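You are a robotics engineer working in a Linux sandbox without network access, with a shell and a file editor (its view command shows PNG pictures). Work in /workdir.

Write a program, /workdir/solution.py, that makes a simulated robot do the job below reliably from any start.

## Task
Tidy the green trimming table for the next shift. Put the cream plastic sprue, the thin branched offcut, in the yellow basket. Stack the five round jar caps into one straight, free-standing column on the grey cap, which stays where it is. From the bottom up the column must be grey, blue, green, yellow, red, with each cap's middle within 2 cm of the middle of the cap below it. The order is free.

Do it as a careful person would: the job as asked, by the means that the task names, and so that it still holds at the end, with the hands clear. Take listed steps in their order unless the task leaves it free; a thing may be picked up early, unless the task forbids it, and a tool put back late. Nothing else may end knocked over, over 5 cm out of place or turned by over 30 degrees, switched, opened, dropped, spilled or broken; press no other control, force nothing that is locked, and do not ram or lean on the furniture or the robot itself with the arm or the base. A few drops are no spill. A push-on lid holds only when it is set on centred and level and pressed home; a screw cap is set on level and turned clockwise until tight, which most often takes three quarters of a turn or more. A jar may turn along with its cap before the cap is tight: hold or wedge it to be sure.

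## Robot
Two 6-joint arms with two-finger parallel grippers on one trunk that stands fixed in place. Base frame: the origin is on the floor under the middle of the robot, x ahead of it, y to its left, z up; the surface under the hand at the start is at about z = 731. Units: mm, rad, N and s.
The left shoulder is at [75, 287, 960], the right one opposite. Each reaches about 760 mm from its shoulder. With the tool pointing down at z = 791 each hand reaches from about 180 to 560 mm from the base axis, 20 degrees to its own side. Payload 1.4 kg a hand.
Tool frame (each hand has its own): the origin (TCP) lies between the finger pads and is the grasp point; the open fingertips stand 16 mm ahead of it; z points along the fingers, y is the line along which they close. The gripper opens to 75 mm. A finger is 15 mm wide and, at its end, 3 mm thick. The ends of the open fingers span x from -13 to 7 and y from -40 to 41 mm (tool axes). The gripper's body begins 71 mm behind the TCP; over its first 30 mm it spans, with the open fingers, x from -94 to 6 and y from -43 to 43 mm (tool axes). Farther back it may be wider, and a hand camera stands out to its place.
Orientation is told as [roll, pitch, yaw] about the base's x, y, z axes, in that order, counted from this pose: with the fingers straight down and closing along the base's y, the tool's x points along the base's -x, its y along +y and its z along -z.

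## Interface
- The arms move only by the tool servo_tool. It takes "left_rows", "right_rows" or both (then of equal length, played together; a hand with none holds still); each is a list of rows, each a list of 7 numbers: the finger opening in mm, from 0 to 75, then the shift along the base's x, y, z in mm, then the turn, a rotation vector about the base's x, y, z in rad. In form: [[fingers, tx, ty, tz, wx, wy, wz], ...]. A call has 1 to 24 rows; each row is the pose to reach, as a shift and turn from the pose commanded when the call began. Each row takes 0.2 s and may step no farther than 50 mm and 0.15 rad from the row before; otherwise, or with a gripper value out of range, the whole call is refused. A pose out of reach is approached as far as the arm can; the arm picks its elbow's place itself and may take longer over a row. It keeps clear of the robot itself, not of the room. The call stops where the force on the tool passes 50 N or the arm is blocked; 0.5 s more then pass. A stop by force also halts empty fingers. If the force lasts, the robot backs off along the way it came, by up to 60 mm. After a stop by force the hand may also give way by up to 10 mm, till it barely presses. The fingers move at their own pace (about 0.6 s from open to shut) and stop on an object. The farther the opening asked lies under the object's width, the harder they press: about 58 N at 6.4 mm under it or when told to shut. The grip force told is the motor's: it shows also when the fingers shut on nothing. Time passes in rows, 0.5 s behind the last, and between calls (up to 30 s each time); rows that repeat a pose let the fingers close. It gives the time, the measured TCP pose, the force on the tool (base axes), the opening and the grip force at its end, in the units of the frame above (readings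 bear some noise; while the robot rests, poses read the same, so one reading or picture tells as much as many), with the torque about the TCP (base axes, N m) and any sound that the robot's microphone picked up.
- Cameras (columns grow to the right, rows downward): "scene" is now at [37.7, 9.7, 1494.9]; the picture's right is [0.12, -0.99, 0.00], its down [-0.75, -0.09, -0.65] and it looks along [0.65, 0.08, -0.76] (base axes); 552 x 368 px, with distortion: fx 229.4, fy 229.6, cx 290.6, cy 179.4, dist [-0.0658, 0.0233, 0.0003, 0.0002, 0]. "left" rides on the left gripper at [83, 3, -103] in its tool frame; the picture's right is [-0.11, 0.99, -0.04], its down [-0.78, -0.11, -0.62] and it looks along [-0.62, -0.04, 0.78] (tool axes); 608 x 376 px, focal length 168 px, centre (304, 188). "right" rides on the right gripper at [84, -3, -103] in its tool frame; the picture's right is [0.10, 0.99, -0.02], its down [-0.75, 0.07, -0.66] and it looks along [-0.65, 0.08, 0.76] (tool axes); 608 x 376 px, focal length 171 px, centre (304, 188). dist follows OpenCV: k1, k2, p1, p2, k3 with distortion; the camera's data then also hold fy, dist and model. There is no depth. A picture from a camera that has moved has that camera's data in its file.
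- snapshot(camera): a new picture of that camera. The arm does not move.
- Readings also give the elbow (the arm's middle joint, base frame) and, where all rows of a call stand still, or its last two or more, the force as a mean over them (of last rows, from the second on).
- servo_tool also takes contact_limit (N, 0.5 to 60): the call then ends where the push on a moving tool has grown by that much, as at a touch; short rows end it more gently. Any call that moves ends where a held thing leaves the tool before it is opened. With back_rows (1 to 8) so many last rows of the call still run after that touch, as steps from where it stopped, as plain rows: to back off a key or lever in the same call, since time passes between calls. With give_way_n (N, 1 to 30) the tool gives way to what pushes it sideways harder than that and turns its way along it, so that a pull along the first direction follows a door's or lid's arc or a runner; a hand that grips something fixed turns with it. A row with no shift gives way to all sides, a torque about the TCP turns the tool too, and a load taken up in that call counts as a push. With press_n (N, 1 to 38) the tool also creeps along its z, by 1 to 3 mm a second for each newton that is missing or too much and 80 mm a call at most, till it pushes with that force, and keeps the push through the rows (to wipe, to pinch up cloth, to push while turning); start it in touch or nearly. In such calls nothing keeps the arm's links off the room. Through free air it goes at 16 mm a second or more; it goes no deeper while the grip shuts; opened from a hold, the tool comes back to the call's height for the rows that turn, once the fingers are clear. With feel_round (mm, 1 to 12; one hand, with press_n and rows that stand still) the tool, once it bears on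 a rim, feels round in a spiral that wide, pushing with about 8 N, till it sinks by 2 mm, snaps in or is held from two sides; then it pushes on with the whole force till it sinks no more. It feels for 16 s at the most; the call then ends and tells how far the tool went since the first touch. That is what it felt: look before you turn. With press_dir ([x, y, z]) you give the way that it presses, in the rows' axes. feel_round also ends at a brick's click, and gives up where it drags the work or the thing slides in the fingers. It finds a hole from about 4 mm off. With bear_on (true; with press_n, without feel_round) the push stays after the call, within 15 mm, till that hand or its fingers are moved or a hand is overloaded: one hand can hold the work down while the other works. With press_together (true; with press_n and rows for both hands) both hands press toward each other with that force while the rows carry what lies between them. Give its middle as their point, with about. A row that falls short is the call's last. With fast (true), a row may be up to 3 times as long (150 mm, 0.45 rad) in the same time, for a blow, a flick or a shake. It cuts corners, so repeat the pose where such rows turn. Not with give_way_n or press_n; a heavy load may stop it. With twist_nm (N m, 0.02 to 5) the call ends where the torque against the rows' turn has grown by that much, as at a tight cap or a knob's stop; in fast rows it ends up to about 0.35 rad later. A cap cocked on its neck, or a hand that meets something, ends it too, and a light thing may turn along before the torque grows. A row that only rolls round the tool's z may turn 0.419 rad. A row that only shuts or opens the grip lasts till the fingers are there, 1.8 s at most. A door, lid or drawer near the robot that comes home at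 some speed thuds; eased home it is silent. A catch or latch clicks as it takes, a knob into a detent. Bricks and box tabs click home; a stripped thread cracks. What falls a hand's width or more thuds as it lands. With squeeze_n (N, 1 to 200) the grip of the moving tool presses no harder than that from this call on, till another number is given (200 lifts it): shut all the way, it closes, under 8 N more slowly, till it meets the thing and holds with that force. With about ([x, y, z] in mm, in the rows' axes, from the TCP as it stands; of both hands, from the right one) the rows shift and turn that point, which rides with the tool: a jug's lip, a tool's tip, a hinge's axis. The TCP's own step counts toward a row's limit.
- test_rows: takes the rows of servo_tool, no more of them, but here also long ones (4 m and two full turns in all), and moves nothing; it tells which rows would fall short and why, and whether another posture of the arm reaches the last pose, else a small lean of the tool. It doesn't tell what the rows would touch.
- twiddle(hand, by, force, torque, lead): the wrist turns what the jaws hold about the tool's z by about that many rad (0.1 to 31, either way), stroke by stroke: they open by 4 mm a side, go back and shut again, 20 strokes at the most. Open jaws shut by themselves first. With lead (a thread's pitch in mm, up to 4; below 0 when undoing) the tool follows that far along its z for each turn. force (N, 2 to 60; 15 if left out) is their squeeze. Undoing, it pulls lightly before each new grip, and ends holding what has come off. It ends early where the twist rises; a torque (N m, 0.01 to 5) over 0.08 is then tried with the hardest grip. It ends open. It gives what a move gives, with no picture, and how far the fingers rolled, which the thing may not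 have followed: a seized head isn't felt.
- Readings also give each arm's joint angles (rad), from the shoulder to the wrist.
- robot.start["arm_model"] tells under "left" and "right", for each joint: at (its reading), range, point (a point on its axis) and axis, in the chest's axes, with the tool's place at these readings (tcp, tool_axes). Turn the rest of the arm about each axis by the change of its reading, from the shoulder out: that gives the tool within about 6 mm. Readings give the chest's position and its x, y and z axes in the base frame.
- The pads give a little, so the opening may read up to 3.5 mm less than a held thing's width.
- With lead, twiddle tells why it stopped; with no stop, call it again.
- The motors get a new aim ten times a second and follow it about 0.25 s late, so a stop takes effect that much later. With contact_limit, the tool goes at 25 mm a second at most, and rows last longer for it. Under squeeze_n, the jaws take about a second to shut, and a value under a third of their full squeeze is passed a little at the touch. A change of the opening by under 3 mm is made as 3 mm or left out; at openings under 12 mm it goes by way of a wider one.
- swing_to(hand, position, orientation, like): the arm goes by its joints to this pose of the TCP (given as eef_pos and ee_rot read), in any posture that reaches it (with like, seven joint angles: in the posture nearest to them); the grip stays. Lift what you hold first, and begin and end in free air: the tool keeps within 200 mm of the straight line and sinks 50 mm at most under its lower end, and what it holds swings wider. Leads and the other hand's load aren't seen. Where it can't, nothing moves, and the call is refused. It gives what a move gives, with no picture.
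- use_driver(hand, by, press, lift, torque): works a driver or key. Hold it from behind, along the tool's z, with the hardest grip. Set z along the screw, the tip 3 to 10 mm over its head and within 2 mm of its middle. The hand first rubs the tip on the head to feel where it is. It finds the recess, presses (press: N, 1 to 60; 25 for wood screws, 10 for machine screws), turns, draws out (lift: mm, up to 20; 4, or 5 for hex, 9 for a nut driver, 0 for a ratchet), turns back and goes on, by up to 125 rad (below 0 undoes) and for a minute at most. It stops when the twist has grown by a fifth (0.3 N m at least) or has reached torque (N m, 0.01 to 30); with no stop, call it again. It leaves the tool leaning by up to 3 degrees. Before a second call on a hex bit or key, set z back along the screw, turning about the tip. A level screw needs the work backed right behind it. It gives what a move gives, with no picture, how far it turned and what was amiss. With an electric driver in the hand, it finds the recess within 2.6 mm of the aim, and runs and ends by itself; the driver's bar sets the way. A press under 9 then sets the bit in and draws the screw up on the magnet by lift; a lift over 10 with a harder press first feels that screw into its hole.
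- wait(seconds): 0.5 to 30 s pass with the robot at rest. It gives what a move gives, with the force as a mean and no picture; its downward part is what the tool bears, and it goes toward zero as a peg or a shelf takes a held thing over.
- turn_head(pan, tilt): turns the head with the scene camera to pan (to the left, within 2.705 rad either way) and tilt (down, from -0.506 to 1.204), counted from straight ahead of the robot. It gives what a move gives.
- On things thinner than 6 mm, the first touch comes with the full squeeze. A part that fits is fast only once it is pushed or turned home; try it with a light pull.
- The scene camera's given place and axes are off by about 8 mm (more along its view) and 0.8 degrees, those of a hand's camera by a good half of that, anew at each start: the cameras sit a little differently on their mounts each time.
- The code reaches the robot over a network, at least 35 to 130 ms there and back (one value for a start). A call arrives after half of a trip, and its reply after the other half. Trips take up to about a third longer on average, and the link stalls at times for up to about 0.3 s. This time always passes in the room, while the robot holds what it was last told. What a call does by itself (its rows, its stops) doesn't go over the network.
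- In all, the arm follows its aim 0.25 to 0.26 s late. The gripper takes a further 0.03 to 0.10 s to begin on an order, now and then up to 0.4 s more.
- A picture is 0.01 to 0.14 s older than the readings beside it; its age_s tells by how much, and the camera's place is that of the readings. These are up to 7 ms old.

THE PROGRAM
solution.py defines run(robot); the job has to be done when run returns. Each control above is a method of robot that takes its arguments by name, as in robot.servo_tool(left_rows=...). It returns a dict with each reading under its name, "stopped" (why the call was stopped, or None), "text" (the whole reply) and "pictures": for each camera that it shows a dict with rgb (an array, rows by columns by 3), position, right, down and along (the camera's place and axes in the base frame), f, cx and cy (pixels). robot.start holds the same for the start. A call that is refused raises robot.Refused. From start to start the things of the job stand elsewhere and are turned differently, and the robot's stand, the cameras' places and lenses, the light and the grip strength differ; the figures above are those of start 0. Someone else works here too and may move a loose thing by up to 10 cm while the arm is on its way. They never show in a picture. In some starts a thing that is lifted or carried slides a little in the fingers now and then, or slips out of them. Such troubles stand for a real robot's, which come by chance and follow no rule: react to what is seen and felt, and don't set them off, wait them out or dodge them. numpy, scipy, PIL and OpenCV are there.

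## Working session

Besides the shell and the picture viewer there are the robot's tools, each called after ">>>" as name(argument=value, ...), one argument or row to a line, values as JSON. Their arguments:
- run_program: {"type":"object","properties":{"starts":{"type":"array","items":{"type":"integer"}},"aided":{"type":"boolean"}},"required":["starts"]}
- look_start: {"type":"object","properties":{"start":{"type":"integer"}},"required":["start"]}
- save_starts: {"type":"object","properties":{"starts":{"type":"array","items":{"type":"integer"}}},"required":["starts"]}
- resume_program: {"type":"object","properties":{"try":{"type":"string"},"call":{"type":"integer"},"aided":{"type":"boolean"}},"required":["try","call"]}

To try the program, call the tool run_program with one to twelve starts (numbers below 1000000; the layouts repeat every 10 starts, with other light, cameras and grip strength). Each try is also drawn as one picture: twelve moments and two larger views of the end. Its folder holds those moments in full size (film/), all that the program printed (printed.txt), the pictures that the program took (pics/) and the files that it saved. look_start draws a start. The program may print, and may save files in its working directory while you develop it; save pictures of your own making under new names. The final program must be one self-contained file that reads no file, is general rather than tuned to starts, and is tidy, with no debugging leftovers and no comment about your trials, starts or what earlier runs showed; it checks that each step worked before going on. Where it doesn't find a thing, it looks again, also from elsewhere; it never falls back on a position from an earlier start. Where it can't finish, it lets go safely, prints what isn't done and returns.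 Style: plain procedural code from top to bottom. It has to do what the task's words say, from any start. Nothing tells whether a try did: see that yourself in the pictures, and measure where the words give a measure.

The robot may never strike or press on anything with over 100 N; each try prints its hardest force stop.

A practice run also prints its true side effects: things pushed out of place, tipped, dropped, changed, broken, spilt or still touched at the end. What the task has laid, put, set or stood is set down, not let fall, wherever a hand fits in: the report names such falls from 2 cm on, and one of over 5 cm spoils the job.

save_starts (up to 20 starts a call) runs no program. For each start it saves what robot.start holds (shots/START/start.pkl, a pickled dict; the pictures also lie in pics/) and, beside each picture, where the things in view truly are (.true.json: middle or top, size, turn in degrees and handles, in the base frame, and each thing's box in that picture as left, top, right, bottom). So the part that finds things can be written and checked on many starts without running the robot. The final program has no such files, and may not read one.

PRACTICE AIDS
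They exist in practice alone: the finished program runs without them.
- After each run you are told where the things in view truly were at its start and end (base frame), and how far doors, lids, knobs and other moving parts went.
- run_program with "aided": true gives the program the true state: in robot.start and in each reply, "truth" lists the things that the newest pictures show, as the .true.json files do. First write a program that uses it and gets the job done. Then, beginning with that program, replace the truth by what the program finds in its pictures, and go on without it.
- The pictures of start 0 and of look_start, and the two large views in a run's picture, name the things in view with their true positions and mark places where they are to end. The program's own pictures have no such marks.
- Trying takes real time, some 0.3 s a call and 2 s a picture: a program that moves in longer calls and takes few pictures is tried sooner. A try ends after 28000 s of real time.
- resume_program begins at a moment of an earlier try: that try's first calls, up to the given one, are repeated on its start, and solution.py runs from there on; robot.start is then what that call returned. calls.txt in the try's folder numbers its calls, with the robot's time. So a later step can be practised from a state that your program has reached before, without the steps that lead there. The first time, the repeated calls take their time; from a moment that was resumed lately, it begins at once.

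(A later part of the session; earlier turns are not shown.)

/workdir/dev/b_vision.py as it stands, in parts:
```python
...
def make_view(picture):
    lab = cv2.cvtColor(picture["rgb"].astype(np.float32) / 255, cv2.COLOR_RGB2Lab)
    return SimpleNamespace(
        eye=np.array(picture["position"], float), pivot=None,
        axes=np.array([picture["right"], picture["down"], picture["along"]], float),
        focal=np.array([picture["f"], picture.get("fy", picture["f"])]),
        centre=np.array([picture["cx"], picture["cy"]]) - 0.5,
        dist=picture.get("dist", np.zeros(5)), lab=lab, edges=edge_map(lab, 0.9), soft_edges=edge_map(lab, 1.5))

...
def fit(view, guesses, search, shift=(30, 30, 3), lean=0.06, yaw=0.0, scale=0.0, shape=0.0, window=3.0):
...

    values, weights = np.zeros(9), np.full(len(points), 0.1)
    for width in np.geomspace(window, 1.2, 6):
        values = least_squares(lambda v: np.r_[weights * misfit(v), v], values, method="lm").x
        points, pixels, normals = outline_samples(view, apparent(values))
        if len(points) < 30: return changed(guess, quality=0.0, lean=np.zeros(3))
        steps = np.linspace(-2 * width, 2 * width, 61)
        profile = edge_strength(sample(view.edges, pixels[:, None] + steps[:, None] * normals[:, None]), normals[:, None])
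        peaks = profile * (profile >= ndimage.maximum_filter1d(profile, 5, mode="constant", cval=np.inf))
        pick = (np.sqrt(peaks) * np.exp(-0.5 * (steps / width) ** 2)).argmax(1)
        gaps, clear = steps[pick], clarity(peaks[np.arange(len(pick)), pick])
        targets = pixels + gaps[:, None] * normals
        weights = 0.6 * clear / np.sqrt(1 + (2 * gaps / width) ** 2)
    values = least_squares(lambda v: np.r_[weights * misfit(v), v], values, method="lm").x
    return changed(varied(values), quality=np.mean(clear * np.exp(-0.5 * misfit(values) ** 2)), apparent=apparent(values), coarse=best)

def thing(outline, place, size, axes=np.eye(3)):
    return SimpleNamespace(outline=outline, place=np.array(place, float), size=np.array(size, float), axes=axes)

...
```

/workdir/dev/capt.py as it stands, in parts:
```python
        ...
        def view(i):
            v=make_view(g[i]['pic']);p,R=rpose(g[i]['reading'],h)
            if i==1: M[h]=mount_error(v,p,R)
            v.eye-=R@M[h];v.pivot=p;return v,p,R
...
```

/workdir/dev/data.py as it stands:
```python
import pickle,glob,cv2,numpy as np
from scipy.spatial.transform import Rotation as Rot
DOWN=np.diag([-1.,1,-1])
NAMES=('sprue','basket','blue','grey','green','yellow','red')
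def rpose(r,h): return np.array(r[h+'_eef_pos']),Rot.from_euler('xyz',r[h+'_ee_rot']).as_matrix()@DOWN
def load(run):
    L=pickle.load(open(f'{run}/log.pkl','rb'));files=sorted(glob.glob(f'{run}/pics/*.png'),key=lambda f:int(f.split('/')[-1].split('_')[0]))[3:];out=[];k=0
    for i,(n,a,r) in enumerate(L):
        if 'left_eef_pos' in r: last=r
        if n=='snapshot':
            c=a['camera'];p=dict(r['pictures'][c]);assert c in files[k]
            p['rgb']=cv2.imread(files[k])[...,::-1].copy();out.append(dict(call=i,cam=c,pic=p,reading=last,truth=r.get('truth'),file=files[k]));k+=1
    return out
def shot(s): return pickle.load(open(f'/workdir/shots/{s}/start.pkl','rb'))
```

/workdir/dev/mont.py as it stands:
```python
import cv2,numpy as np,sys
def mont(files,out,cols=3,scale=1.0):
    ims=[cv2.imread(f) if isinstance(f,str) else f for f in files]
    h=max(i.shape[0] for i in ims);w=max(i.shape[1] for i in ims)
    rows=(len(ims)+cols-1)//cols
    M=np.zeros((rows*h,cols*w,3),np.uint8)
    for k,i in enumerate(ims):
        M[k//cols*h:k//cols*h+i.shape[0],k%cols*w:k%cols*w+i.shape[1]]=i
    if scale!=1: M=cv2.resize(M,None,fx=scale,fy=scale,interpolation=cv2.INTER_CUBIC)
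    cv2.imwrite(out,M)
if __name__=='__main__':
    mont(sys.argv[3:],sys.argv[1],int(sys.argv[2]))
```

View /workdir/dev/m1.png

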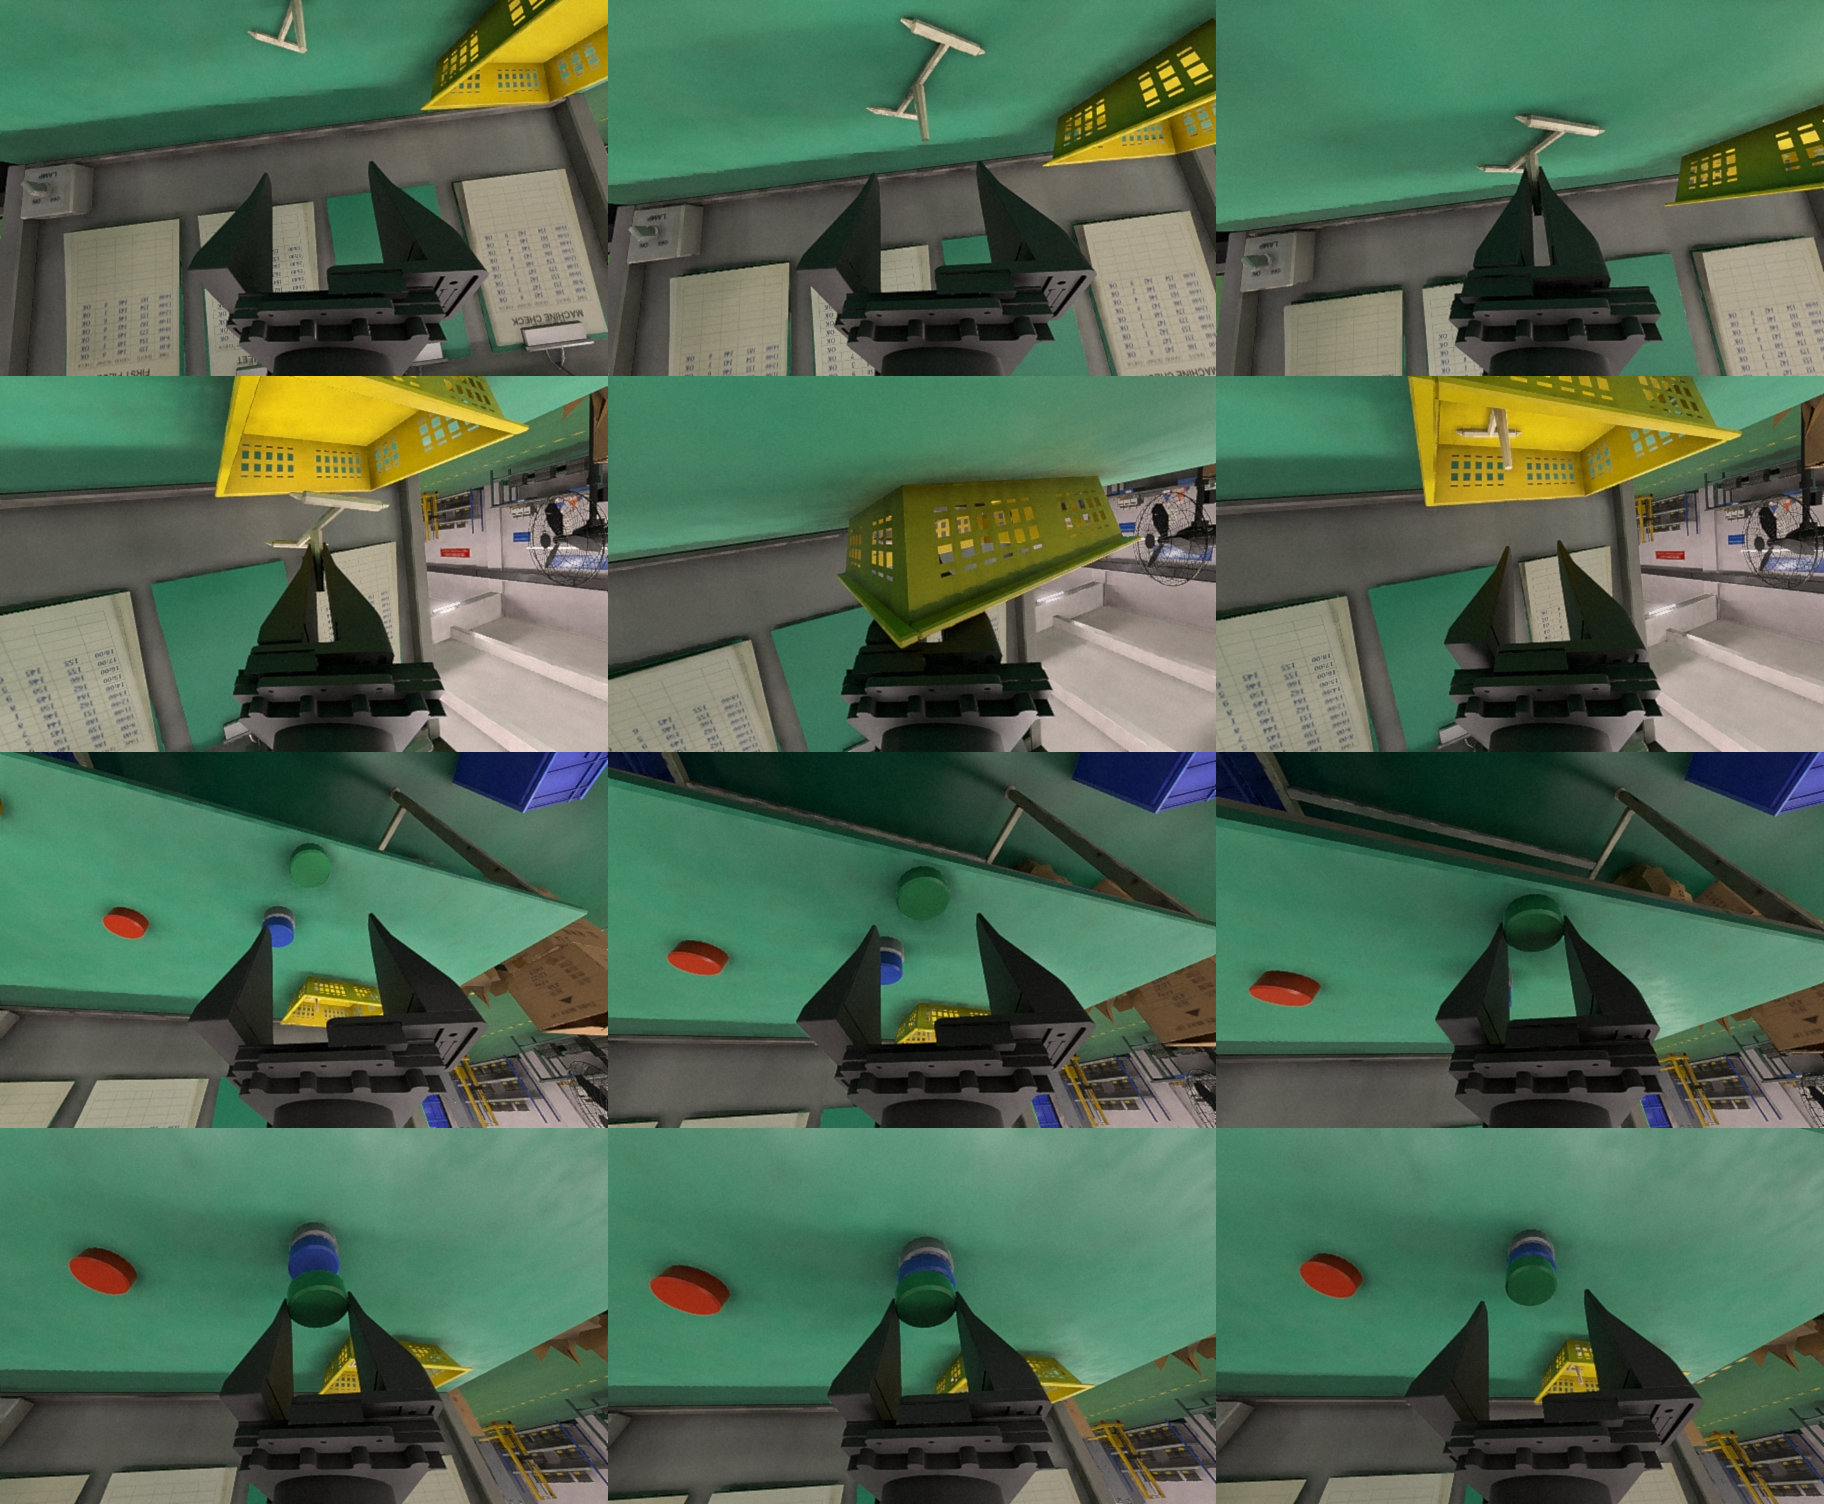

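```bash
mkdir -p /workdir/src; cd /workdir/src; cat > p0_head.py <<'EOF'
"""Puts the sprue in the basket and stacks the jar caps on the grey one.

The head camera finds the things roughly. Before each grip and each release, the hand's own camera
measures them again from close by, relative to the fingers. Lengths are in mm, angles in rad.
"""
from types import SimpleNamespace

import cv2
import numpy as np
from scipy import ndimage
from scipy.optimize import least_squares
from scipy.spatial import cKDTree
from scipy.spatial.transform import Rotation

HANDS = ("left", "right")
COLUMN = ("grey", "blue", "green", "yellow", "red")
UP = np.array([0.0, 0.0, 1.0])
LEVEL = np.array([1.0, 1.0, 0.0])
FINGERS_DOWN = np.diag([-1.0, 1.0, -1.0])
SHOULDER = {"left": np.array([60.0, 300.0, 960.0]), "right": np.array([60.0, -300.0, 960.0])}
REST = {"left": np.array([230.0, 380.0, 1000.0]), "right": np.array([230.0, -380.0, 1000.0])}
OPEN = 75.0
USUAL_SIZE = {"cap": (45.0, 45.0, 17.3), "sprue": (85.0, 49.5, 47.5), "basket": (220.0, 164.5, 57.0)}


class Setback(Exception):
    """A step did not work; it is begun again after a fresh look at the table."""


# Geometry

def unit(vectors):
    return vectors / np.maximum(np.linalg.norm(vectors, axis=-1, keepdims=True), 1e-9)


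def apart(first, second):
    """Distance as seen from above."""
    return np.linalg.norm((first - second) * LEVEL, axis=-1)


def turned(vector):
    return Rotation.from_rotvec(vector).as_matrix()


def lattice(*ranges):
    """All combinations of the given values, one to a row."""
    return np.stack(np.meshgrid(*ranges, indexing="ij"), axis=-1).reshape(-1, len(ranges)).astype(float)


def disc(radius, step):
    steps = np.arange(-(radius // step), radius // step + 1) * step
    points = lattice(steps, steps, [0])
    return points[apart(points, 0) <= radius]


def ring(radius, height, count=40):
    angles = np.arange(count) * 2 * np.pi / count
    return np.stack([radius * np.cos(angles), radius * np.sin(angles), np.full(count, height)], axis=-1)


def along(starts, ends, count):
    """Evenly spaced points on each of the lines from starts to ends."""
    return np.linspace(starts, ends, count).reshape(-1, 3)

EOF
cat > p1_shapes.py <<'EOF'

# Shapes: a thing has a place (the middle of its foot), axes and a size; its points are in units of its size.

SQUARE = np.array([[1, 1, 1], [-1, 1, 1], [-1, -1, 1], [1, -1, 1]])
BASKET_RIM, BASKET_NECK, BASKET_FOOT = SQUARE * [0.5, 0.5, 0.98], SQUARE * [0.465, 0.455, 0.96], SQUARE * [0.41, 0.38, 0]
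SPRUE_LIMBS = np.array([[[0, 0, 0.2], [0, 0, 0.98]], [[-0.425, 0, 0.065], [0.425, 0, 0.065]],
                        [[-0.465, -0.42, 0.065], [-0.465, 0.42, 0.065]], [[0.465, -0.42, 0.065], [0.465, 0.42, 0.065]]])


def placed(thing, points):
    return thing.place + (points * thing.size) @ thing.axes.T


def changed(thing, **changes):
    return SimpleNamespace(**{**vars(thing), **changes})


def cap_outline(view, cap):
    corners = np.concatenate([ring(0.5, 0), ring(0.5, 0.88), ring(0.455, 1)])
    pixels = project(view, placed(cap, corners)).astype(np.float32)
    hull = cv2.convexHull(pixels, returnPoints=False).ravel()
    return corners[np.stack([hull, np.roll(hull, -1)], axis=-1)]


def sprue_outline(view, sprue):
    limbs = placed(sprue, SPRUE_LIMBS)
    sight = limbs.mean(1) - view.eye
    radius = max(0.036 * sprue.size[0], 1.3 * np.linalg.norm(sight[1]) / view.focal[0])
    aside = (radius * unit(np.cross(limbs[:, 1] - limbs[:, 0], sight)) @ sprue.axes / sprue.size)[:, None]
    return np.concatenate([SPRUE_LIMBS + aside, SPRUE_LIMBS - aside])


def basket_outline(view, basket):
    rim, neck, foot = BASKET_RIM, BASKET_NECK, BASKET_FOOT
    eye = (view.eye - basket.place) @ basket.axes / basket.size
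    facing = np.sum(np.cross(np.roll(foot, -1, 0) - foot, neck - foot) * (eye - foot), -1) > 0
    segments = [(rim[i - 1], rim[i]) for i in range(4)]
    segments += [(foot[i - 1], foot[i]) for i in range(4) if facing[i - 1]]
    segments += [(foot[i], 0.3 * foot[i] + 0.7 * neck[i]) for i in range(4) if facing[i - 1] != facing[i]]
    return np.array(segments)


def fingers_outline(_view, _fingers):
    line = np.array([[-29.3, 37.5, -20], [-15.8, 37.5, 0], [-4, 37.5, 14], [5, 38, 16],
                     [5, 40.8, 16], [6, 43.1, 0], [6, 46.4, -15], [6, 53, -30]])
    segments = np.stack([line[:-1], line[1:]], axis=1)
    return np.concatenate([segments, segments * [1, -1, 1]])


def new_thing(name, place, size, axes=np.eye(3)):
    """A thing with its outline (line segments as seen in a view) and its body (a cloud of points)."""
    if name == "sprue":
        outline, body = sprue_outline, along(SPRUE_LIMBS[:, 0], SPRUE_LIMBS[:, 1], 11)
    elif name == "basket":
        rim, neck, foot = (along(edge, np.roll(edge, 1, 0), 41) for edge in (BASKET_RIM, BASKET_NECK, BASKET_FOOT))
        outline, body = basket_outline, np.concatenate([rim, along(neck, foot, 10)])
    elif name == "fingers":
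        outline, body = fingers_outline, lattice([-8, 0], [-39, 39], [-20, -10, 0])
    else:
        outline, body = cap_outline, np.concatenate([ring(r, h, 19) for r, h in lattice([0.15, 0.45], [0.1, 0.5, 0.9])])
    return SimpleNamespace(name=name, outline=outline, body=body, axes=axes,
                           place=np.array(place, float), size=np.array(size, float))

EOF
cat > p2_vision.py <<'EOF'

# Vision

def edge_map(image, blur):
    """The colour gradient's structure tensor at each pixel."""
    down, right = np.gradient(ndimage.gaussian_filter(image, (blur, blur, 0)) * blur, axis=(0, 1))
    return np.stack([(right * right).sum(-1), (right * down).sum(-1), (down * down).sum(-1)])


def make_view(picture):
    lab = cv2.cvtColor(picture["rgb"].astype(np.float32) / 255, cv2.COLOR_RGB2Lab)
    return SimpleNamespace(
        eye=np.array(picture["position"], float), tcp=None,
        axes=np.array([picture["right"], picture["down"], picture["along"]], float),
        focal=np.array([picture["f"], picture.get("fy", picture["f"])]),
        centre=np.array([picture["cx"], picture["cy"]]) - 0.5, dist=picture.get("dist", np.zeros(5)),
        lab=lab, edges=edge_map(lab, 0.9), soft_edges=edge_map(lab, 1.5))


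def project(view, points):
    local = (points - view.eye) @ view.axes.T
    x, y = np.moveaxis(local[..., :2] / np.maximum(local[..., 2:], 5.0), -1, 0)
    k1, k2, p1, p2, k3 = view.dist
    r2 = np.minimum(x * x + y * y, 3.0)
    radial = 1 + r2 * (k1 + r2 * (k2 + r2 * k3))
    bent = (x * radial + 2 * p1 * x * y + p2 * (r2 + 2 * x * x), y * radial + 2 * p2 * x * y + p1 * (r2 + 2 * y * y))
    return np.stack(bent, axis=-1) * view.focal + view.centre


def sample(image, pixels):
    return ndimage.map_coordinates(image, [pixels[..., 1], pixels[..., 0]], order=1)


def edge_strength(edges, pixels, normals):
    """How much more the colour changes along the normals than across them."""
    xx, xy, yy = (sample(layer, pixels) for layer in edges)
    x, y = normals[..., 0], normals[..., 1]
    across = xx * x * x + 2 * xy * x * y + yy * y * y
    return np.maximum(np.sqrt(abs(across)) - np.sqrt(abs(xx + yy - across)), 0)


def clarity(strength):
    return strength / (strength + 1.0)


def tint(view, name):
    """For each pixel, how well its colour suits the named thing, from 0 to 1."""
    light, a, b = np.moveaxis(view.lab, -1, 0)
    blue, red = -b - 14, a - 0.5 * abs(b) - 6
    yellow = np.minimum(b + 0.9 * a, b - 2 * a) - 14
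    dull, greenness = -np.maximum.reduce([blue, red, yellow]), -a - 11
    excess = {
        "blue": blue, "red": red, "yellow": yellow, "basket": yellow, "fingers": 40 - light,
        "table": np.minimum(dull, greenness),
        "green": np.minimum(dull, np.maximum(greenness, 1)),
        "grey": np.minimum(dull, np.maximum(-greenness, 0)),
        "sprue": ndimage.white_tophat(light + a, 15) - 12}[name]
    return np.clip(0.5 + excess / 8, 0, 1)


def colour_match(view, colours, thing, shifts):
    points = placed(thing, thing.body[np.linspace(0, len(thing.body) - 1, 30).astype(int)])
    return sample(colours, project(view, points + shifts[..., None, :])).mean(-1)


def outline_points(view, thing, count):
    """Points spread evenly over the visible outline, each paired with a second one just beside it."""
    segments = thing.outline(view, thing)
    ends = project(view, placed(thing, segments))
    lengths = np.r_[0, np.cumsum(np.minimum(np.linalg.norm(ends[:, 1] - ends[:, 0], axis=-1), 400))]
    marks = np.interp((np.arange(count) + 0.5) / count * lengths[-1], lengths, np.arange(len(lengths)))
    first, second = np.moveaxis(segments[marks.astype(int)], 1, 0)
    pairs = np.stack([first + (marks % 1 + more)[:, None] * (second - first) for more in (0, 0.01)])
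    pixels = project(view, placed(thing, pairs[0]))
    return pairs[:, np.all((pixels > 3) & (pixels < np.array(view.lab.shape[1::-1]) - 4), axis=-1)]


def pixels_and_normals(view, points, neighbours):
    pixels = project(view, points)
    return pixels, unit(project(view, neighbours) - pixels)[..., ::-1] * [1, -1]


def search(view, guesses, shifts):
    """The guess, moved by one of the shifts, whose outline and colour suit the picture best."""
    colours, best, best_score = tint(view, guesses[0].name), guesses[0], 0.0
    for guess in guesses:
        points, neighbours = placed(guess, outline_points(view, guess, 48))
        pixels, normals = pixels_and_normals(view, points + shifts[:, None], neighbours + shifts[:, None])
        scores = clarity(edge_strength(view.soft_edges, pixels, normals)).sum(1) / max(len(points), 30)
        scores *= colour_match(view, colours, guess, shifts)
        if scores.max(initial=0) > best_score:
            best, best_score = changed(guess, place=guess.place + shifts[scores.argmax()]), scores.max()
    return changed(best, coarse=best_score) #DBG
    return best


def refine(view, guess, shift=(20, 20, 10), lean=0.0, yaw=0.0, scale=0.0, window=3.0):
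    """Fits a thing's outline to the picture's edges; shift, lean, yaw and scale say how unsure the guess is.

    The result's lean is how far the camera is turned, about the TCP, from where the view has it.
    Its quality runs from 0 to 1.
    """
    spread = np.array([*shift, lean, lean, yaw, scale])

    def varied(values):
        change = values * spread
        axes = turned(-change[3:6] * LEVEL) @ turned(change[3:6] * UP) @ guess.axes
        return changed(guess, place=guess.place + change[:3], axes=axes, size=guess.size * (1 + change[6]))

    def misfit(values):
        return np.sum((project(view, placed(varied(values), pairs[0])) - targets) * normals, axis=-1)

    values = np.zeros(7)
    for width in np.geomspace(window, 1.2, 7):
        pairs = outline_points(view, varied(values), 120)
        if pairs.shape[1] < 40:
            return changed(guess, quality=0.0, lean=np.zeros(3))
        pixels, normals = pixels_and_normals(view, *placed(varied(values), pairs))
        steps = np.linspace(-2 * width, 2 * width, 61)
        profile = edge_strength(view.edges, pixels[:, None] + steps[:, None] * normals[:, None], normals[:, None])
        peaks = profile * (profile >= ndimage.maximum_filter1d(profile, 5, mode="constant", cval=np.inf))
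        nearest = (np.sqrt(peaks) * np.exp(-0.5 * (steps / width) ** 2)).argmax(1)
        clear = clarity(peaks[np.arange(len(nearest)), nearest])
        targets = pixels + steps[nearest, None] * normals
        weights = 0.6 * clear / np.sqrt(1 + (2 * steps[nearest] / width) ** 2)
        values = least_squares(lambda trial: np.r_[weights * misfit(trial), trial], values, method="lm").x
    seen, lean = varied(values), (values * spread)[3:6] * LEVEL
    quality = np.mean(clear * np.exp(-0.5 * misfit(values) ** 2))
    seen.apparent = seen; seen.edge = quality #DBG
    quality *= colour_match(view, tint(view, seen.name), seen, np.zeros(3))
    pivot = seen.place if view.tcp is None else view.tcp
    return changed(seen, place=pivot + turned(lean) @ (seen.place - pivot), axes=turned(lean) @ seen.axes,
                   lean=lean, quality=quality)


def find_on_table(view, name, size, table, taken):
    """Searches the whole view for a thing with green around it, away from the places that are taken."""
    xs, ys = np.arange(140, 960, 4), np.arange(-560, 560, 4)
    spots = lattice(xs, ys, [table])
    green = sample(tint(view, "table"), project(view, spots)).reshape(len(xs), len(ys))
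    likely = ndimage.uniform_filter(green, int(size[0] / 2)).ravel() > 0.35
    likely &= sample(tint(view, name), project(view, spots + 6 * UP)) > 0.55
    for place in taken:
        likely &= apart(spots, place) > 25
    if not likely.any():
        return changed(new_thing(name, spots[0], size), quality=0.0)
    middle = np.median(spots[likely], axis=0)
    yaws = [0.0] if name in COLUMN else np.arange(18) * np.pi / 18
    guess = search(view, [new_thing(name, middle, size, turned(yaw * UP)) for yaw in yaws], spots[likely] - middle)
    return refine(view, guess, shift=(20, 20, 0), yaw=0.1, scale=0.05, window=2.0)

EOF
cat > dbgdraw.py <<'EOF'
def draw(view,rgb,things,scale=3,R=None):
    im=cv2.resize(rgb[...,::-1],None,fx=scale,fy=scale,interpolation=cv2.INTER_CUBIC)
    for t in things:
        t=getattr(t,'apparent',t)
        px=project(view,placed(t,outline_points(view,t,60 if t.name not in COLUMN else 30)[0]))
        for u in px: cv2.circle(im,tuple(np.int32(((u+.5)*scale-.5)*16)),12,(255,0,255),-1,cv2.LINE_AA,4)
    if R:
        c=px.mean(0)*scale if len(px) else np.array([300,200.]);im=cv2.getRectSubPix(im,(2*R,2*R),(float(int(c[0]))+.5,float(int(c[1]))+.5))
    return im
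EOF
cat > t_survey.py <<'EOF'
import sys,time,glob;sys.path.insert(0,'/workdir/dev')
for f in ('p0_head','p1_shapes','p2_vision','dbgdraw'): exec(open(f'/workdir/src/{f}.py').read())
from data import *
from mont import mont
np.set_printoptions(suppress=True,linewidth=200,precision=0)
ims=[]
for r in sorted(glob.glob('/workdir/runs/00[46]_start*'),key=lambda r:r[-1]):
    D=load(r)[0];T=dict(zip(NAMES,D['truth']));v=make_view(D['pic']);z=T['grey']['foot_top_z'][0]
    t0=time.time();F=[];line=r[-1];taken=[]
    for n in ('basket','sprue','blue','red','yellow','grey','green'):
        f=find_on_table(v,n,USUAL_SIZE.get(n,USUAL_SIZE['cap']),z,taken);F.append(f)
        g=find_on_table(v,n,USUAL_SIZE.get(n,USUAL_SIZE['cap']),z,taken+list(f.place+disc(f.size[0]*.7,12)))
        if n in COLUMN: taken.append(f.place)
        line+=f' |{n[:3]} {(f.place-T[n]["centre"])[:2]} {f.size[0]/T[n]["size"][0]:.2f} q{f.quality:.2f}/{g.quality:.2f}'
        if n not in COLUMN: line+=' y%.0f'%((np.degrees(np.arctan2(f.axes[1,0],f.axes[0,0]))-T[n]['yaw']+90)%180-90)
    print(' '.join(line.split()),round(time.time()-t0,1))
    ims.append(draw(v,D['pic']['rgb'],F,2)[120:600,240:780])
mont(ims,'/workdir/dev/c.png',4)
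EOF
python t_survey.py
```

```text
0 |bas [ 1. -3.] 1.00 q0.59/0.11 y1 |spr [339. 137.] 1.04 q0.22/0.26 y-16 |blu [ 3. -8.] 0.95 q0.83/0.35 |red [ 7. -2.] 0.92 q0.83/0.26 |yel [ 9. -3.] 0.91 q0.86/0.54 |gre [ 4. -6.] 0.98 q0.73/0.49 |gre [12. -5.] 0.89 q0.64/0.43 5.3
1 |bas [3. 2.] 1.00 q0.72/0.08 y-1 |spr [278. 40.] 0.94 q0.20/0.28 y-38 |blu [4. 5.] 0.98 q0.86/0.32 |red [-4. 9.] 0.95 q0.86/0.17 |yel [1. 7.] 0.91 q0.84/0.46 |gre [-1. 4.] 0.99 q0.73/0.48 |gre [5. 7.] 0.91 q0.66/0.31 5.1
2 |bas [-20. 20.] 1.00 q0.66/0.06 y-0 |spr [-21. 21.] 1.00 q0.73/0.32 y-1 |blu [-15. 22.] 1.00 q0.84/0.29 |red [-20. 20.] 0.97 q0.84/0.05 |yel [-17. 20.] 0.93 q0.88/0.46 |gre [-19. 20.] 1.00 q0.74/0.44 |gre [-17. 21.] 1.03 q0.71/0.46 5.1
3 |bas [ 9. 10.] 1.04 q0.62/0.06 y0 |spr [304. -64.] 1.07 q0.29/0.17 y82 |blu [ 7. 12.] 0.96 q0.87/0.33 |red [5. 4.] 0.93 q0.79/0.22 |yel [4. 6.] 0.92 q0.85/0.42 |gre [ 3. 10.] 1.01 q0.73/0.48 |gre [ 1. 10.] 0.98 q0.64/0.35 5.1
4 |bas [-25. 15.] 0.99 q0.67/0.13 y-0 |spr [264. 727.] 1.08 q0.21/0.26 y-46 |blu [-17. 15.] 0.95 q0.84/0.37 |red [-15. 19.] 0.92 q0.78/0.20 |yel [-12. 18.] 0.91 q0.86/0.48 |gre [-21. 16.] 0.97 q0.67/0.39 |gre [-19. 17.] 1.00 q0.70/0.53 5.2
5 |bas [18. 4.] 0.98 q0.57/0.08 y-2 |spr [ 80. 152.] 1.04 q0.31/0.30 y-48 |blu [8. 1.] 0.98 q0.86/0.00 |red [ 8. -0.] 0.96 q0.82/0.00 |yel [ 9. -2.] 0.94 q0.77/0.52 |gre [7. 1.] 1.00 q0.69/0.42 |gre [7. 0.] 0.99 q0.66/0.42 4.9
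6 |bas [24. 16.] 1.02 q0.69/0.05 y0 |spr [280. 243.] 1.00 q0.33/0.23 y-67 |blu [23. 17.] 0.97 q0.84/0.35 |red [19. 13.] 0.95 q0.82/0.23 |yel [22. 12.] 0.92 q0.82/0.53 |gre [19. 15.] 0.98 q0.71/0.50 |gre [17. 14.] 1.02 q0.77/0.32 5.3
7 |bas [-8. 2.] 0.99 q0.56/0.05 y1 |spr [277. 132.] 1.04 q0.24/0.22 y-84 |blu [-4. -2.] 0.94 q0.89/0.14 |red [0. 2.] 0.92 q0.83/0.21 |yel [3. 1.] 0.92 q0.85/0.39 |gre [-3. 0.] 0.99 q0.71/0.44 |gre [-2. 3.] 0.99 q0.74/0.39 4.7
8 |bas [-15. -7.] 1.00 q0.66/0.08 y-1 |spr [126. 246.] 1.01 q0.20/0.23 y9 |blu [-12. -6.] 0.97 q0.89/0.25 |red [-14. -3.] 0.94 q0.83/0.37 |yel [-9. -3.] 0.94 q0.85/0.47 |gre [-14. -5.] 1.00 q0.74/0.36 |gre [-12. -4.] 1.04 q0.76/0.38 4.5
9 |bas [-5. 8.] 1.00 q0.72/0.05 y-1 |spr [227. 107.] 1.05 q0.24/0.21 y14 |blu [-4. 8.] 0.98 q0.85/0.39 |red [-4. 11.] 0.96 q0.86/0.27 |yel [0. 9.] 0.90 q0.83/0.53 |gre [-4. 9.] 0.99 q0.79/0.43 |gre [-6. 10.] 1.00 q0.68/0.28 4.9
```

View /workdir/dev/c.png

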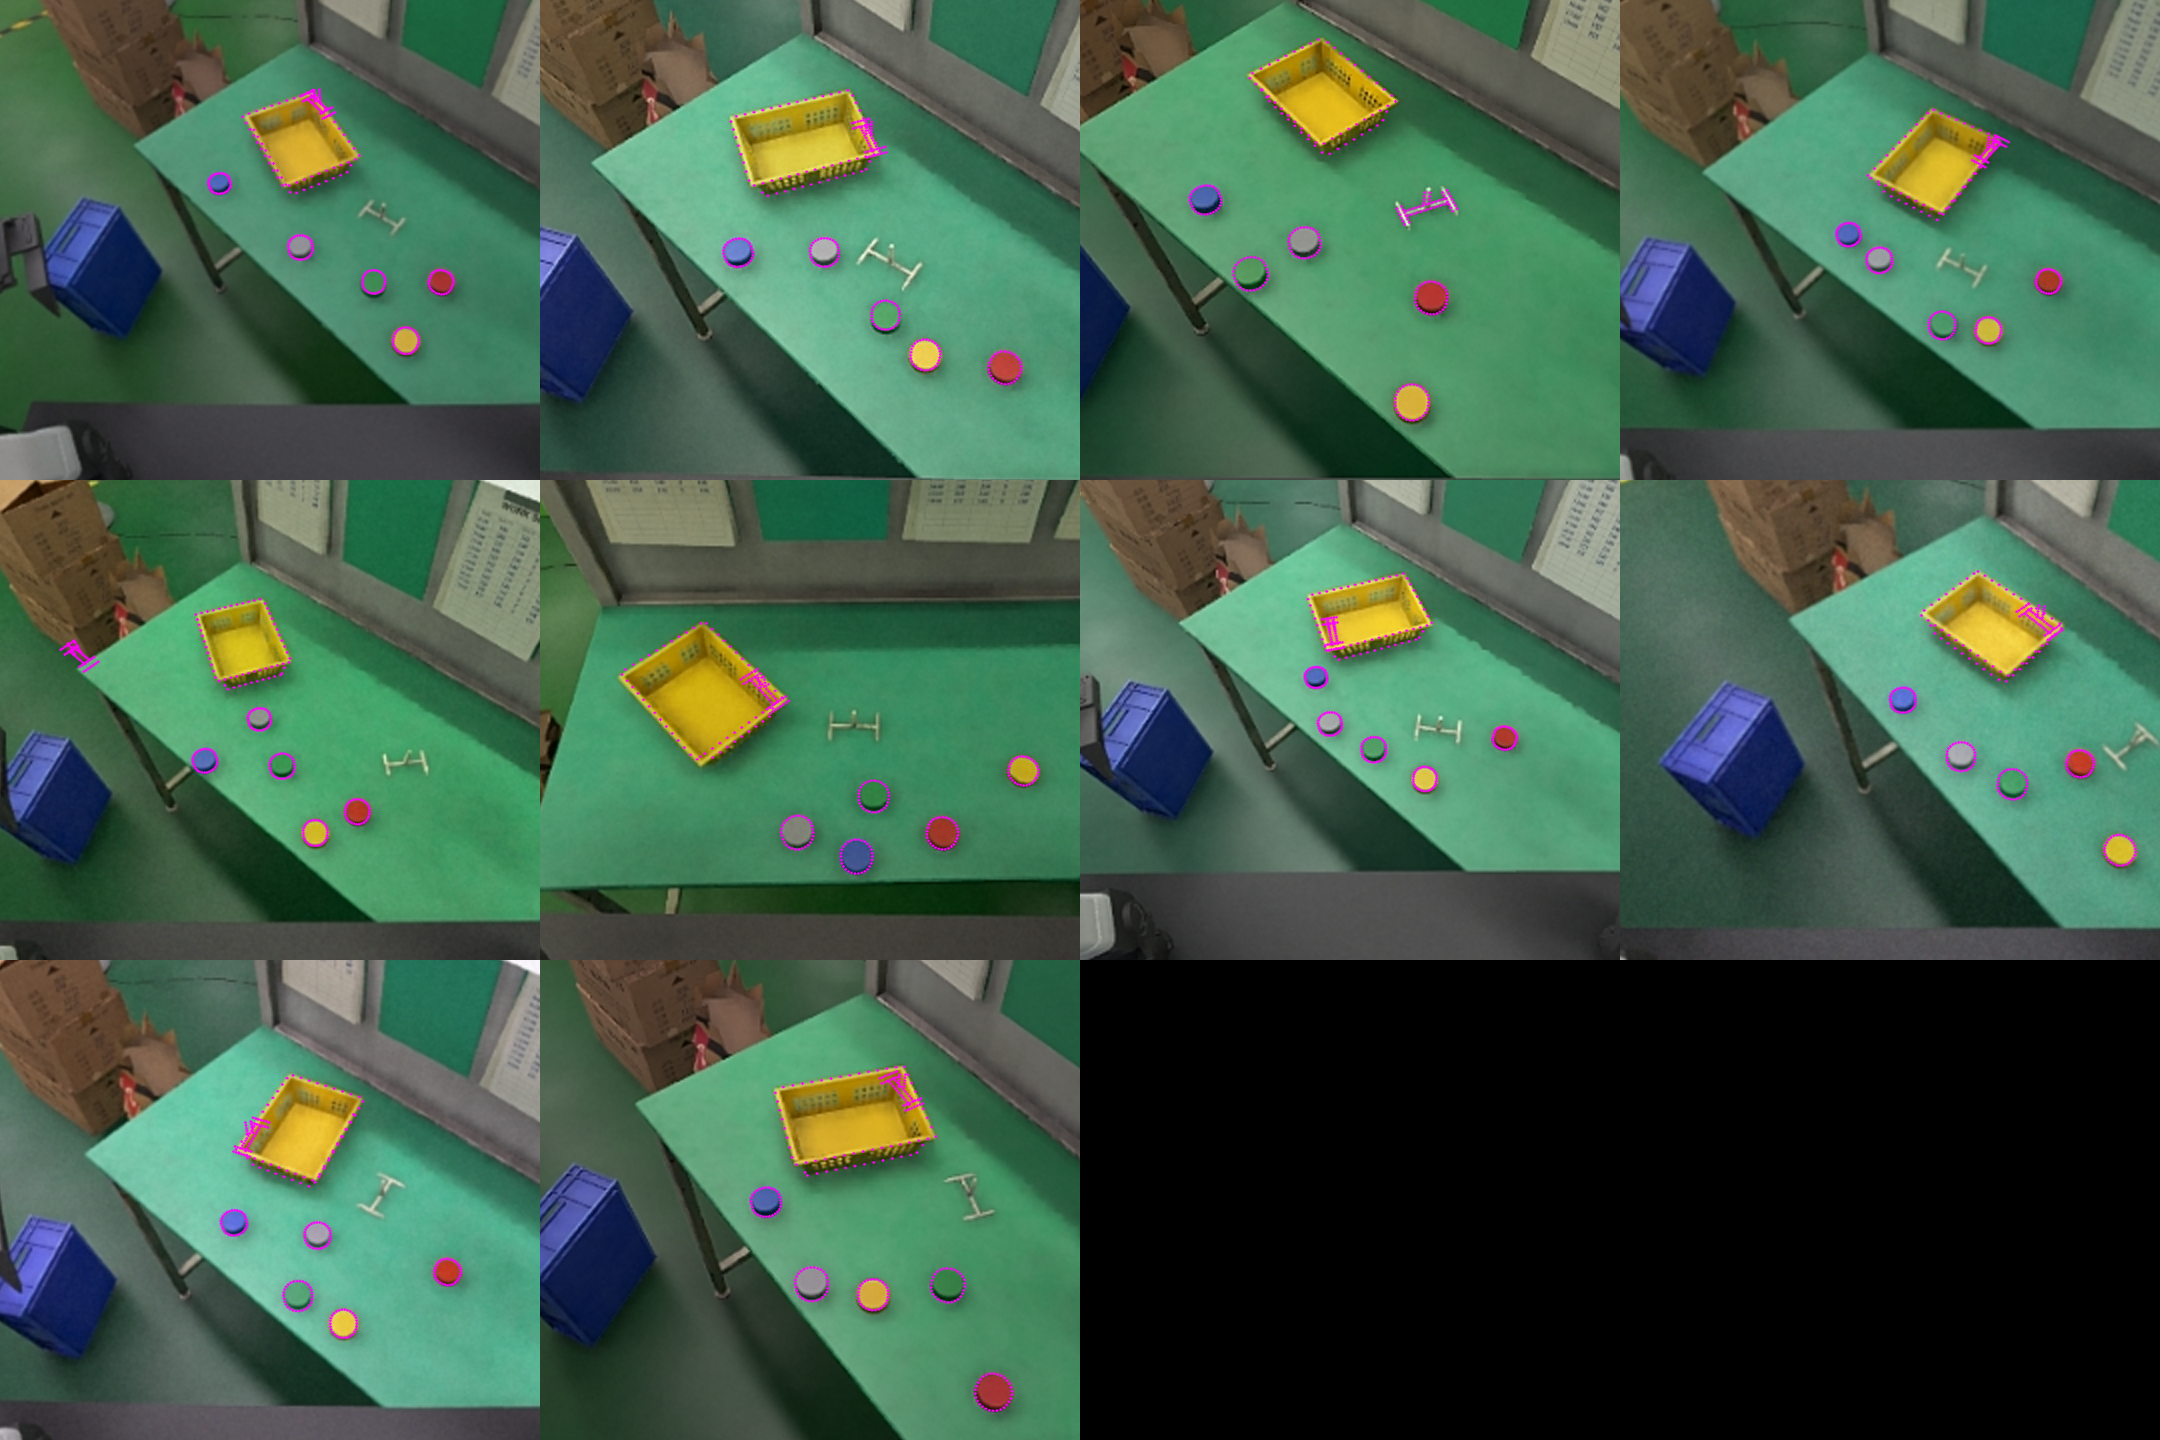

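```bash
cd /workdir/src; cat > t_tint.py <<'EOF'
import sys,time,glob;sys.path.insert(0,'/workdir/dev')
for f in ('p0_head','p1_shapes','p2_vision','dbgdraw'): exec(open(f'/workdir/src/{f}.py').read())
from data import *
from mont import mont
ims=[]
for r,i in (('004_start0',0),('004_start7',0),('004_start7',2),('004_start0',10),('004_start2',6),('004_start3',11)):
    D=load('/workdir/runs/'+r)[i];v=make_view(D['pic'])
    sl=np.s_[60:260,160:420] if D['cam']=='scene' else np.s_[:200,180:440]
    ims.append(D['pic']['rgb'][...,::-1][sl])
    for n in ('sprue','basket','table'): ims.append(np.uint8(255*tint(v,n))[...,None].repeat(3,-1)[sl])
mont(ims,'/workdir/dev/m1.png',8,.9)
EOF
python t_tint.py
```

```text
(no output)
```

View /workdir/dev/m1.png

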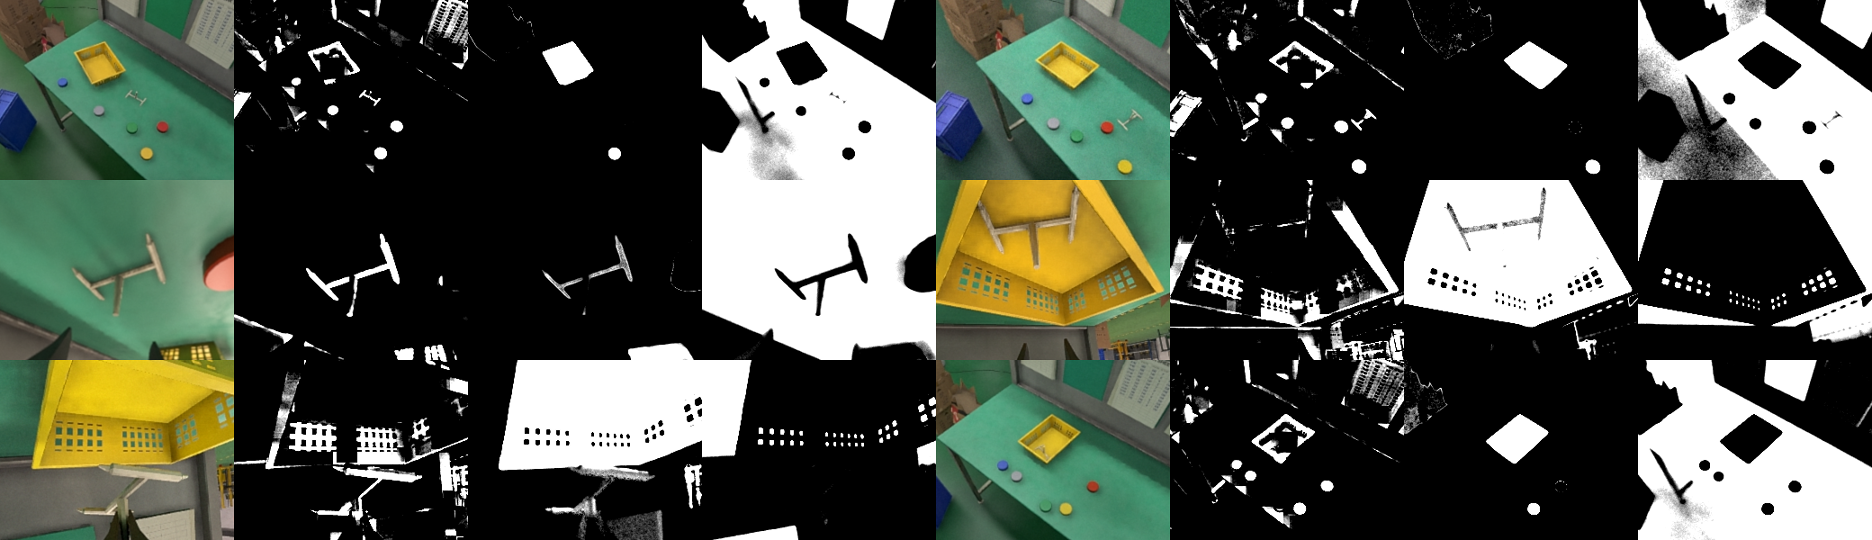

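```bash
cd /workdir/src; python - <<'EOF'
s=open('p2_vision.py').read()
s=s.replace('ndimage.white_tophat(light + a, 15) - 12','np.minimum(ndimage.white_tophat(light - 0.7 * np.hypot(a, b), 15) - 9, 50 - np.hypot(a, b))')
s=s.replace('b - 2 * a) - 14','b - 2 * a) - 20')
s=s.replace(', soft_edges=edge_map(lab, 1.5)','').replace('view.soft_edges','view.edges')
s=s.replace('np.arange(140, 960, 4), np.arange(-560, 560, 4)','np.arange(140, 960, 3), np.arange(-560, 560, 3)').replace('int(size[0] / 2)).ravel() > 0.35','int(0.7 * size[0])).ravel() > 0.4')
open('p2_vision.py','w').write(s)
s=open('t_survey.py').read()
s=s.replace("if n in COLUMN: taken","F.append(g)\n        if n in COLUMN: taken").replace("draw(v,D['pic']['rgb'],F,2)[120:600,240:780]","cv2.resize(draw(v,D['pic']['rgb'],F[1::2],2)[100:600,200:900],None,fx=.5,fy=.5,interpolation=cv2.INTER_AREA)").replace("c.png',4","c.png',5")
open('t_survey.py','w').write(s)
EOF
python t_survey.py
```

```text
0 |bas [ 1. -3.] 1.00 q0.57/0.06 y1 |spr [ 5. -3.] 1.02 q0.47/0.21 y-2 |blu [ 3. -8.] 0.95 q0.84/0.35 |red [ 7. -2.] 0.92 q0.84/0.26 |yel [ 9. -3.] 0.91 q0.85/0.54 |gre [ 4. -6.] 0.98 q0.73/0.41 |gre [ 3. -3.] 0.99 q0.66/0.43 8.1
1 |bas [3. 2.] 1.00 q0.69/0.06 y-1 |spr [-2. 4.] 0.94 q0.46/0.15 y-1 |blu [4. 5.] 0.98 q0.86/0.21 |red [-4. 9.] 0.96 q0.86/0.15 |yel [1. 7.] 0.91 q0.84/0.46 |gre [-1. 4.] 0.99 q0.73/0.41 |gre [-2. 7.] 1.00 q0.72/0.32 7.8
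2 |bas [-20. 20.] 1.00 q0.61/0.07 y-0 |spr [-21. 21.] 1.00 q0.72/0.27 y-1 |blu [-15. 22.] 1.00 q0.84/0.30 |red [-20. 20.] 0.97 q0.84/0.05 |yel [-17. 20.] 0.93 q0.88/0.38 |gre [-19. 20.] 1.00 q0.74/0.42 |gre [-17. 22.] 1.03 q0.71/0.46 7.9
3 |bas [ 9. 10.] 1.04 q0.59/0.07 y0 |spr [-22. 289.] 1.09 q0.30/0.47 y80 |blu [ 7. 12.] 0.96 q0.87/0.34 |red [5. 4.] 0.93 q0.79/0.22 |yel [4. 6.] 0.92 q0.85/0.42 |gre [ 3. 10.] 1.01 q0.73/0.48 |gre [ 1. 10.] 0.98 q0.64/0.39 7.9
4 |bas [-25. 15.] 0.99 q0.65/0.08 y-0 |spr [-18. 22.] 1.03 q0.53/0.16 y2 |blu [-17. 15.] 0.95 q0.84/0.37 |red [-15. 19.] 0.92 q0.78/0.19 |yel [-12. 18.] 0.91 q0.85/0.48 |gre [-21. 16.] 0.97 q0.67/0.41 |gre [-19. 17.] 1.00 q0.70/0.53 7.7
5 |bas [10. 0.] 1.02 q0.62/0.03 y-0 |spr [305. 468.] 1.05 q0.19/0.16 y-59 |blu [8. 1.] 0.98 q0.86/0.01 |red [ 8. -0.] 0.96 q0.82/0.00 |yel [10. -3.] 0.93 q0.78/0.52 |gre [7. 1.] 1.00 q0.69/0.42 |gre [7. 0.] 0.99 q0.66/0.42 6.9
6 |bas [24. 16.] 1.02 q0.64/0.05 y0 |spr [ 10. 324.] 0.98 q0.32/0.18 y59 |blu [23. 17.] 0.97 q0.84/0.35 |red [19. 13.] 0.95 q0.82/0.23 |yel [22. 12.] 0.92 q0.81/0.52 |gre [19. 15.] 0.98 q0.71/0.43 |gre [17. 14.] 1.02 q0.77/0.34 8.4
7 |bas [-8. 2.] 0.99 q0.52/0.05 y1 |spr [ 47. 416.] 1.05 q0.18/0.20 y-84 |blu [-4. -2.] 0.94 q0.89/0.14 |red [0. 2.] 0.92 q0.83/0.20 |yel [3. 1.] 0.92 q0.85/0.54 |gre [-3. 0.] 0.99 q0.71/0.43 |gre [-2. 3.] 0.99 q0.74/0.39 6.7
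8 |bas [-15. -7.] 1.00 q0.63/0.07 y-1 |spr [-260. 94.] 0.97 q0.20/0.51 y-11 |blu [-12. -6.] 0.97 q0.89/0.26 |red [-14. -3.] 0.94 q0.83/0.37 |yel [-9. -3.] 0.94 q0.85/0.45 |gre [-14. -5.] 1.00 q0.74/0.36 |gre [-12. -4.] 1.04 q0.76/0.44 6.7
9 |bas [-5. 8.] 1.00 q0.69/0.05 y-1 |spr [-73. 372.] 1.05 q0.23/0.09 y15 |blu [-4. 8.] 0.98 q0.86/0.38 |red [-4. 11.] 0.96 q0.86/0.24 |yel [0. 9.] 0.90 q0.83/0.53 |gre [-4. 9.] 0.99 q0.79/0.43 |gre [-6. 10.] 1.00 q0.68/0.40 7.5
```

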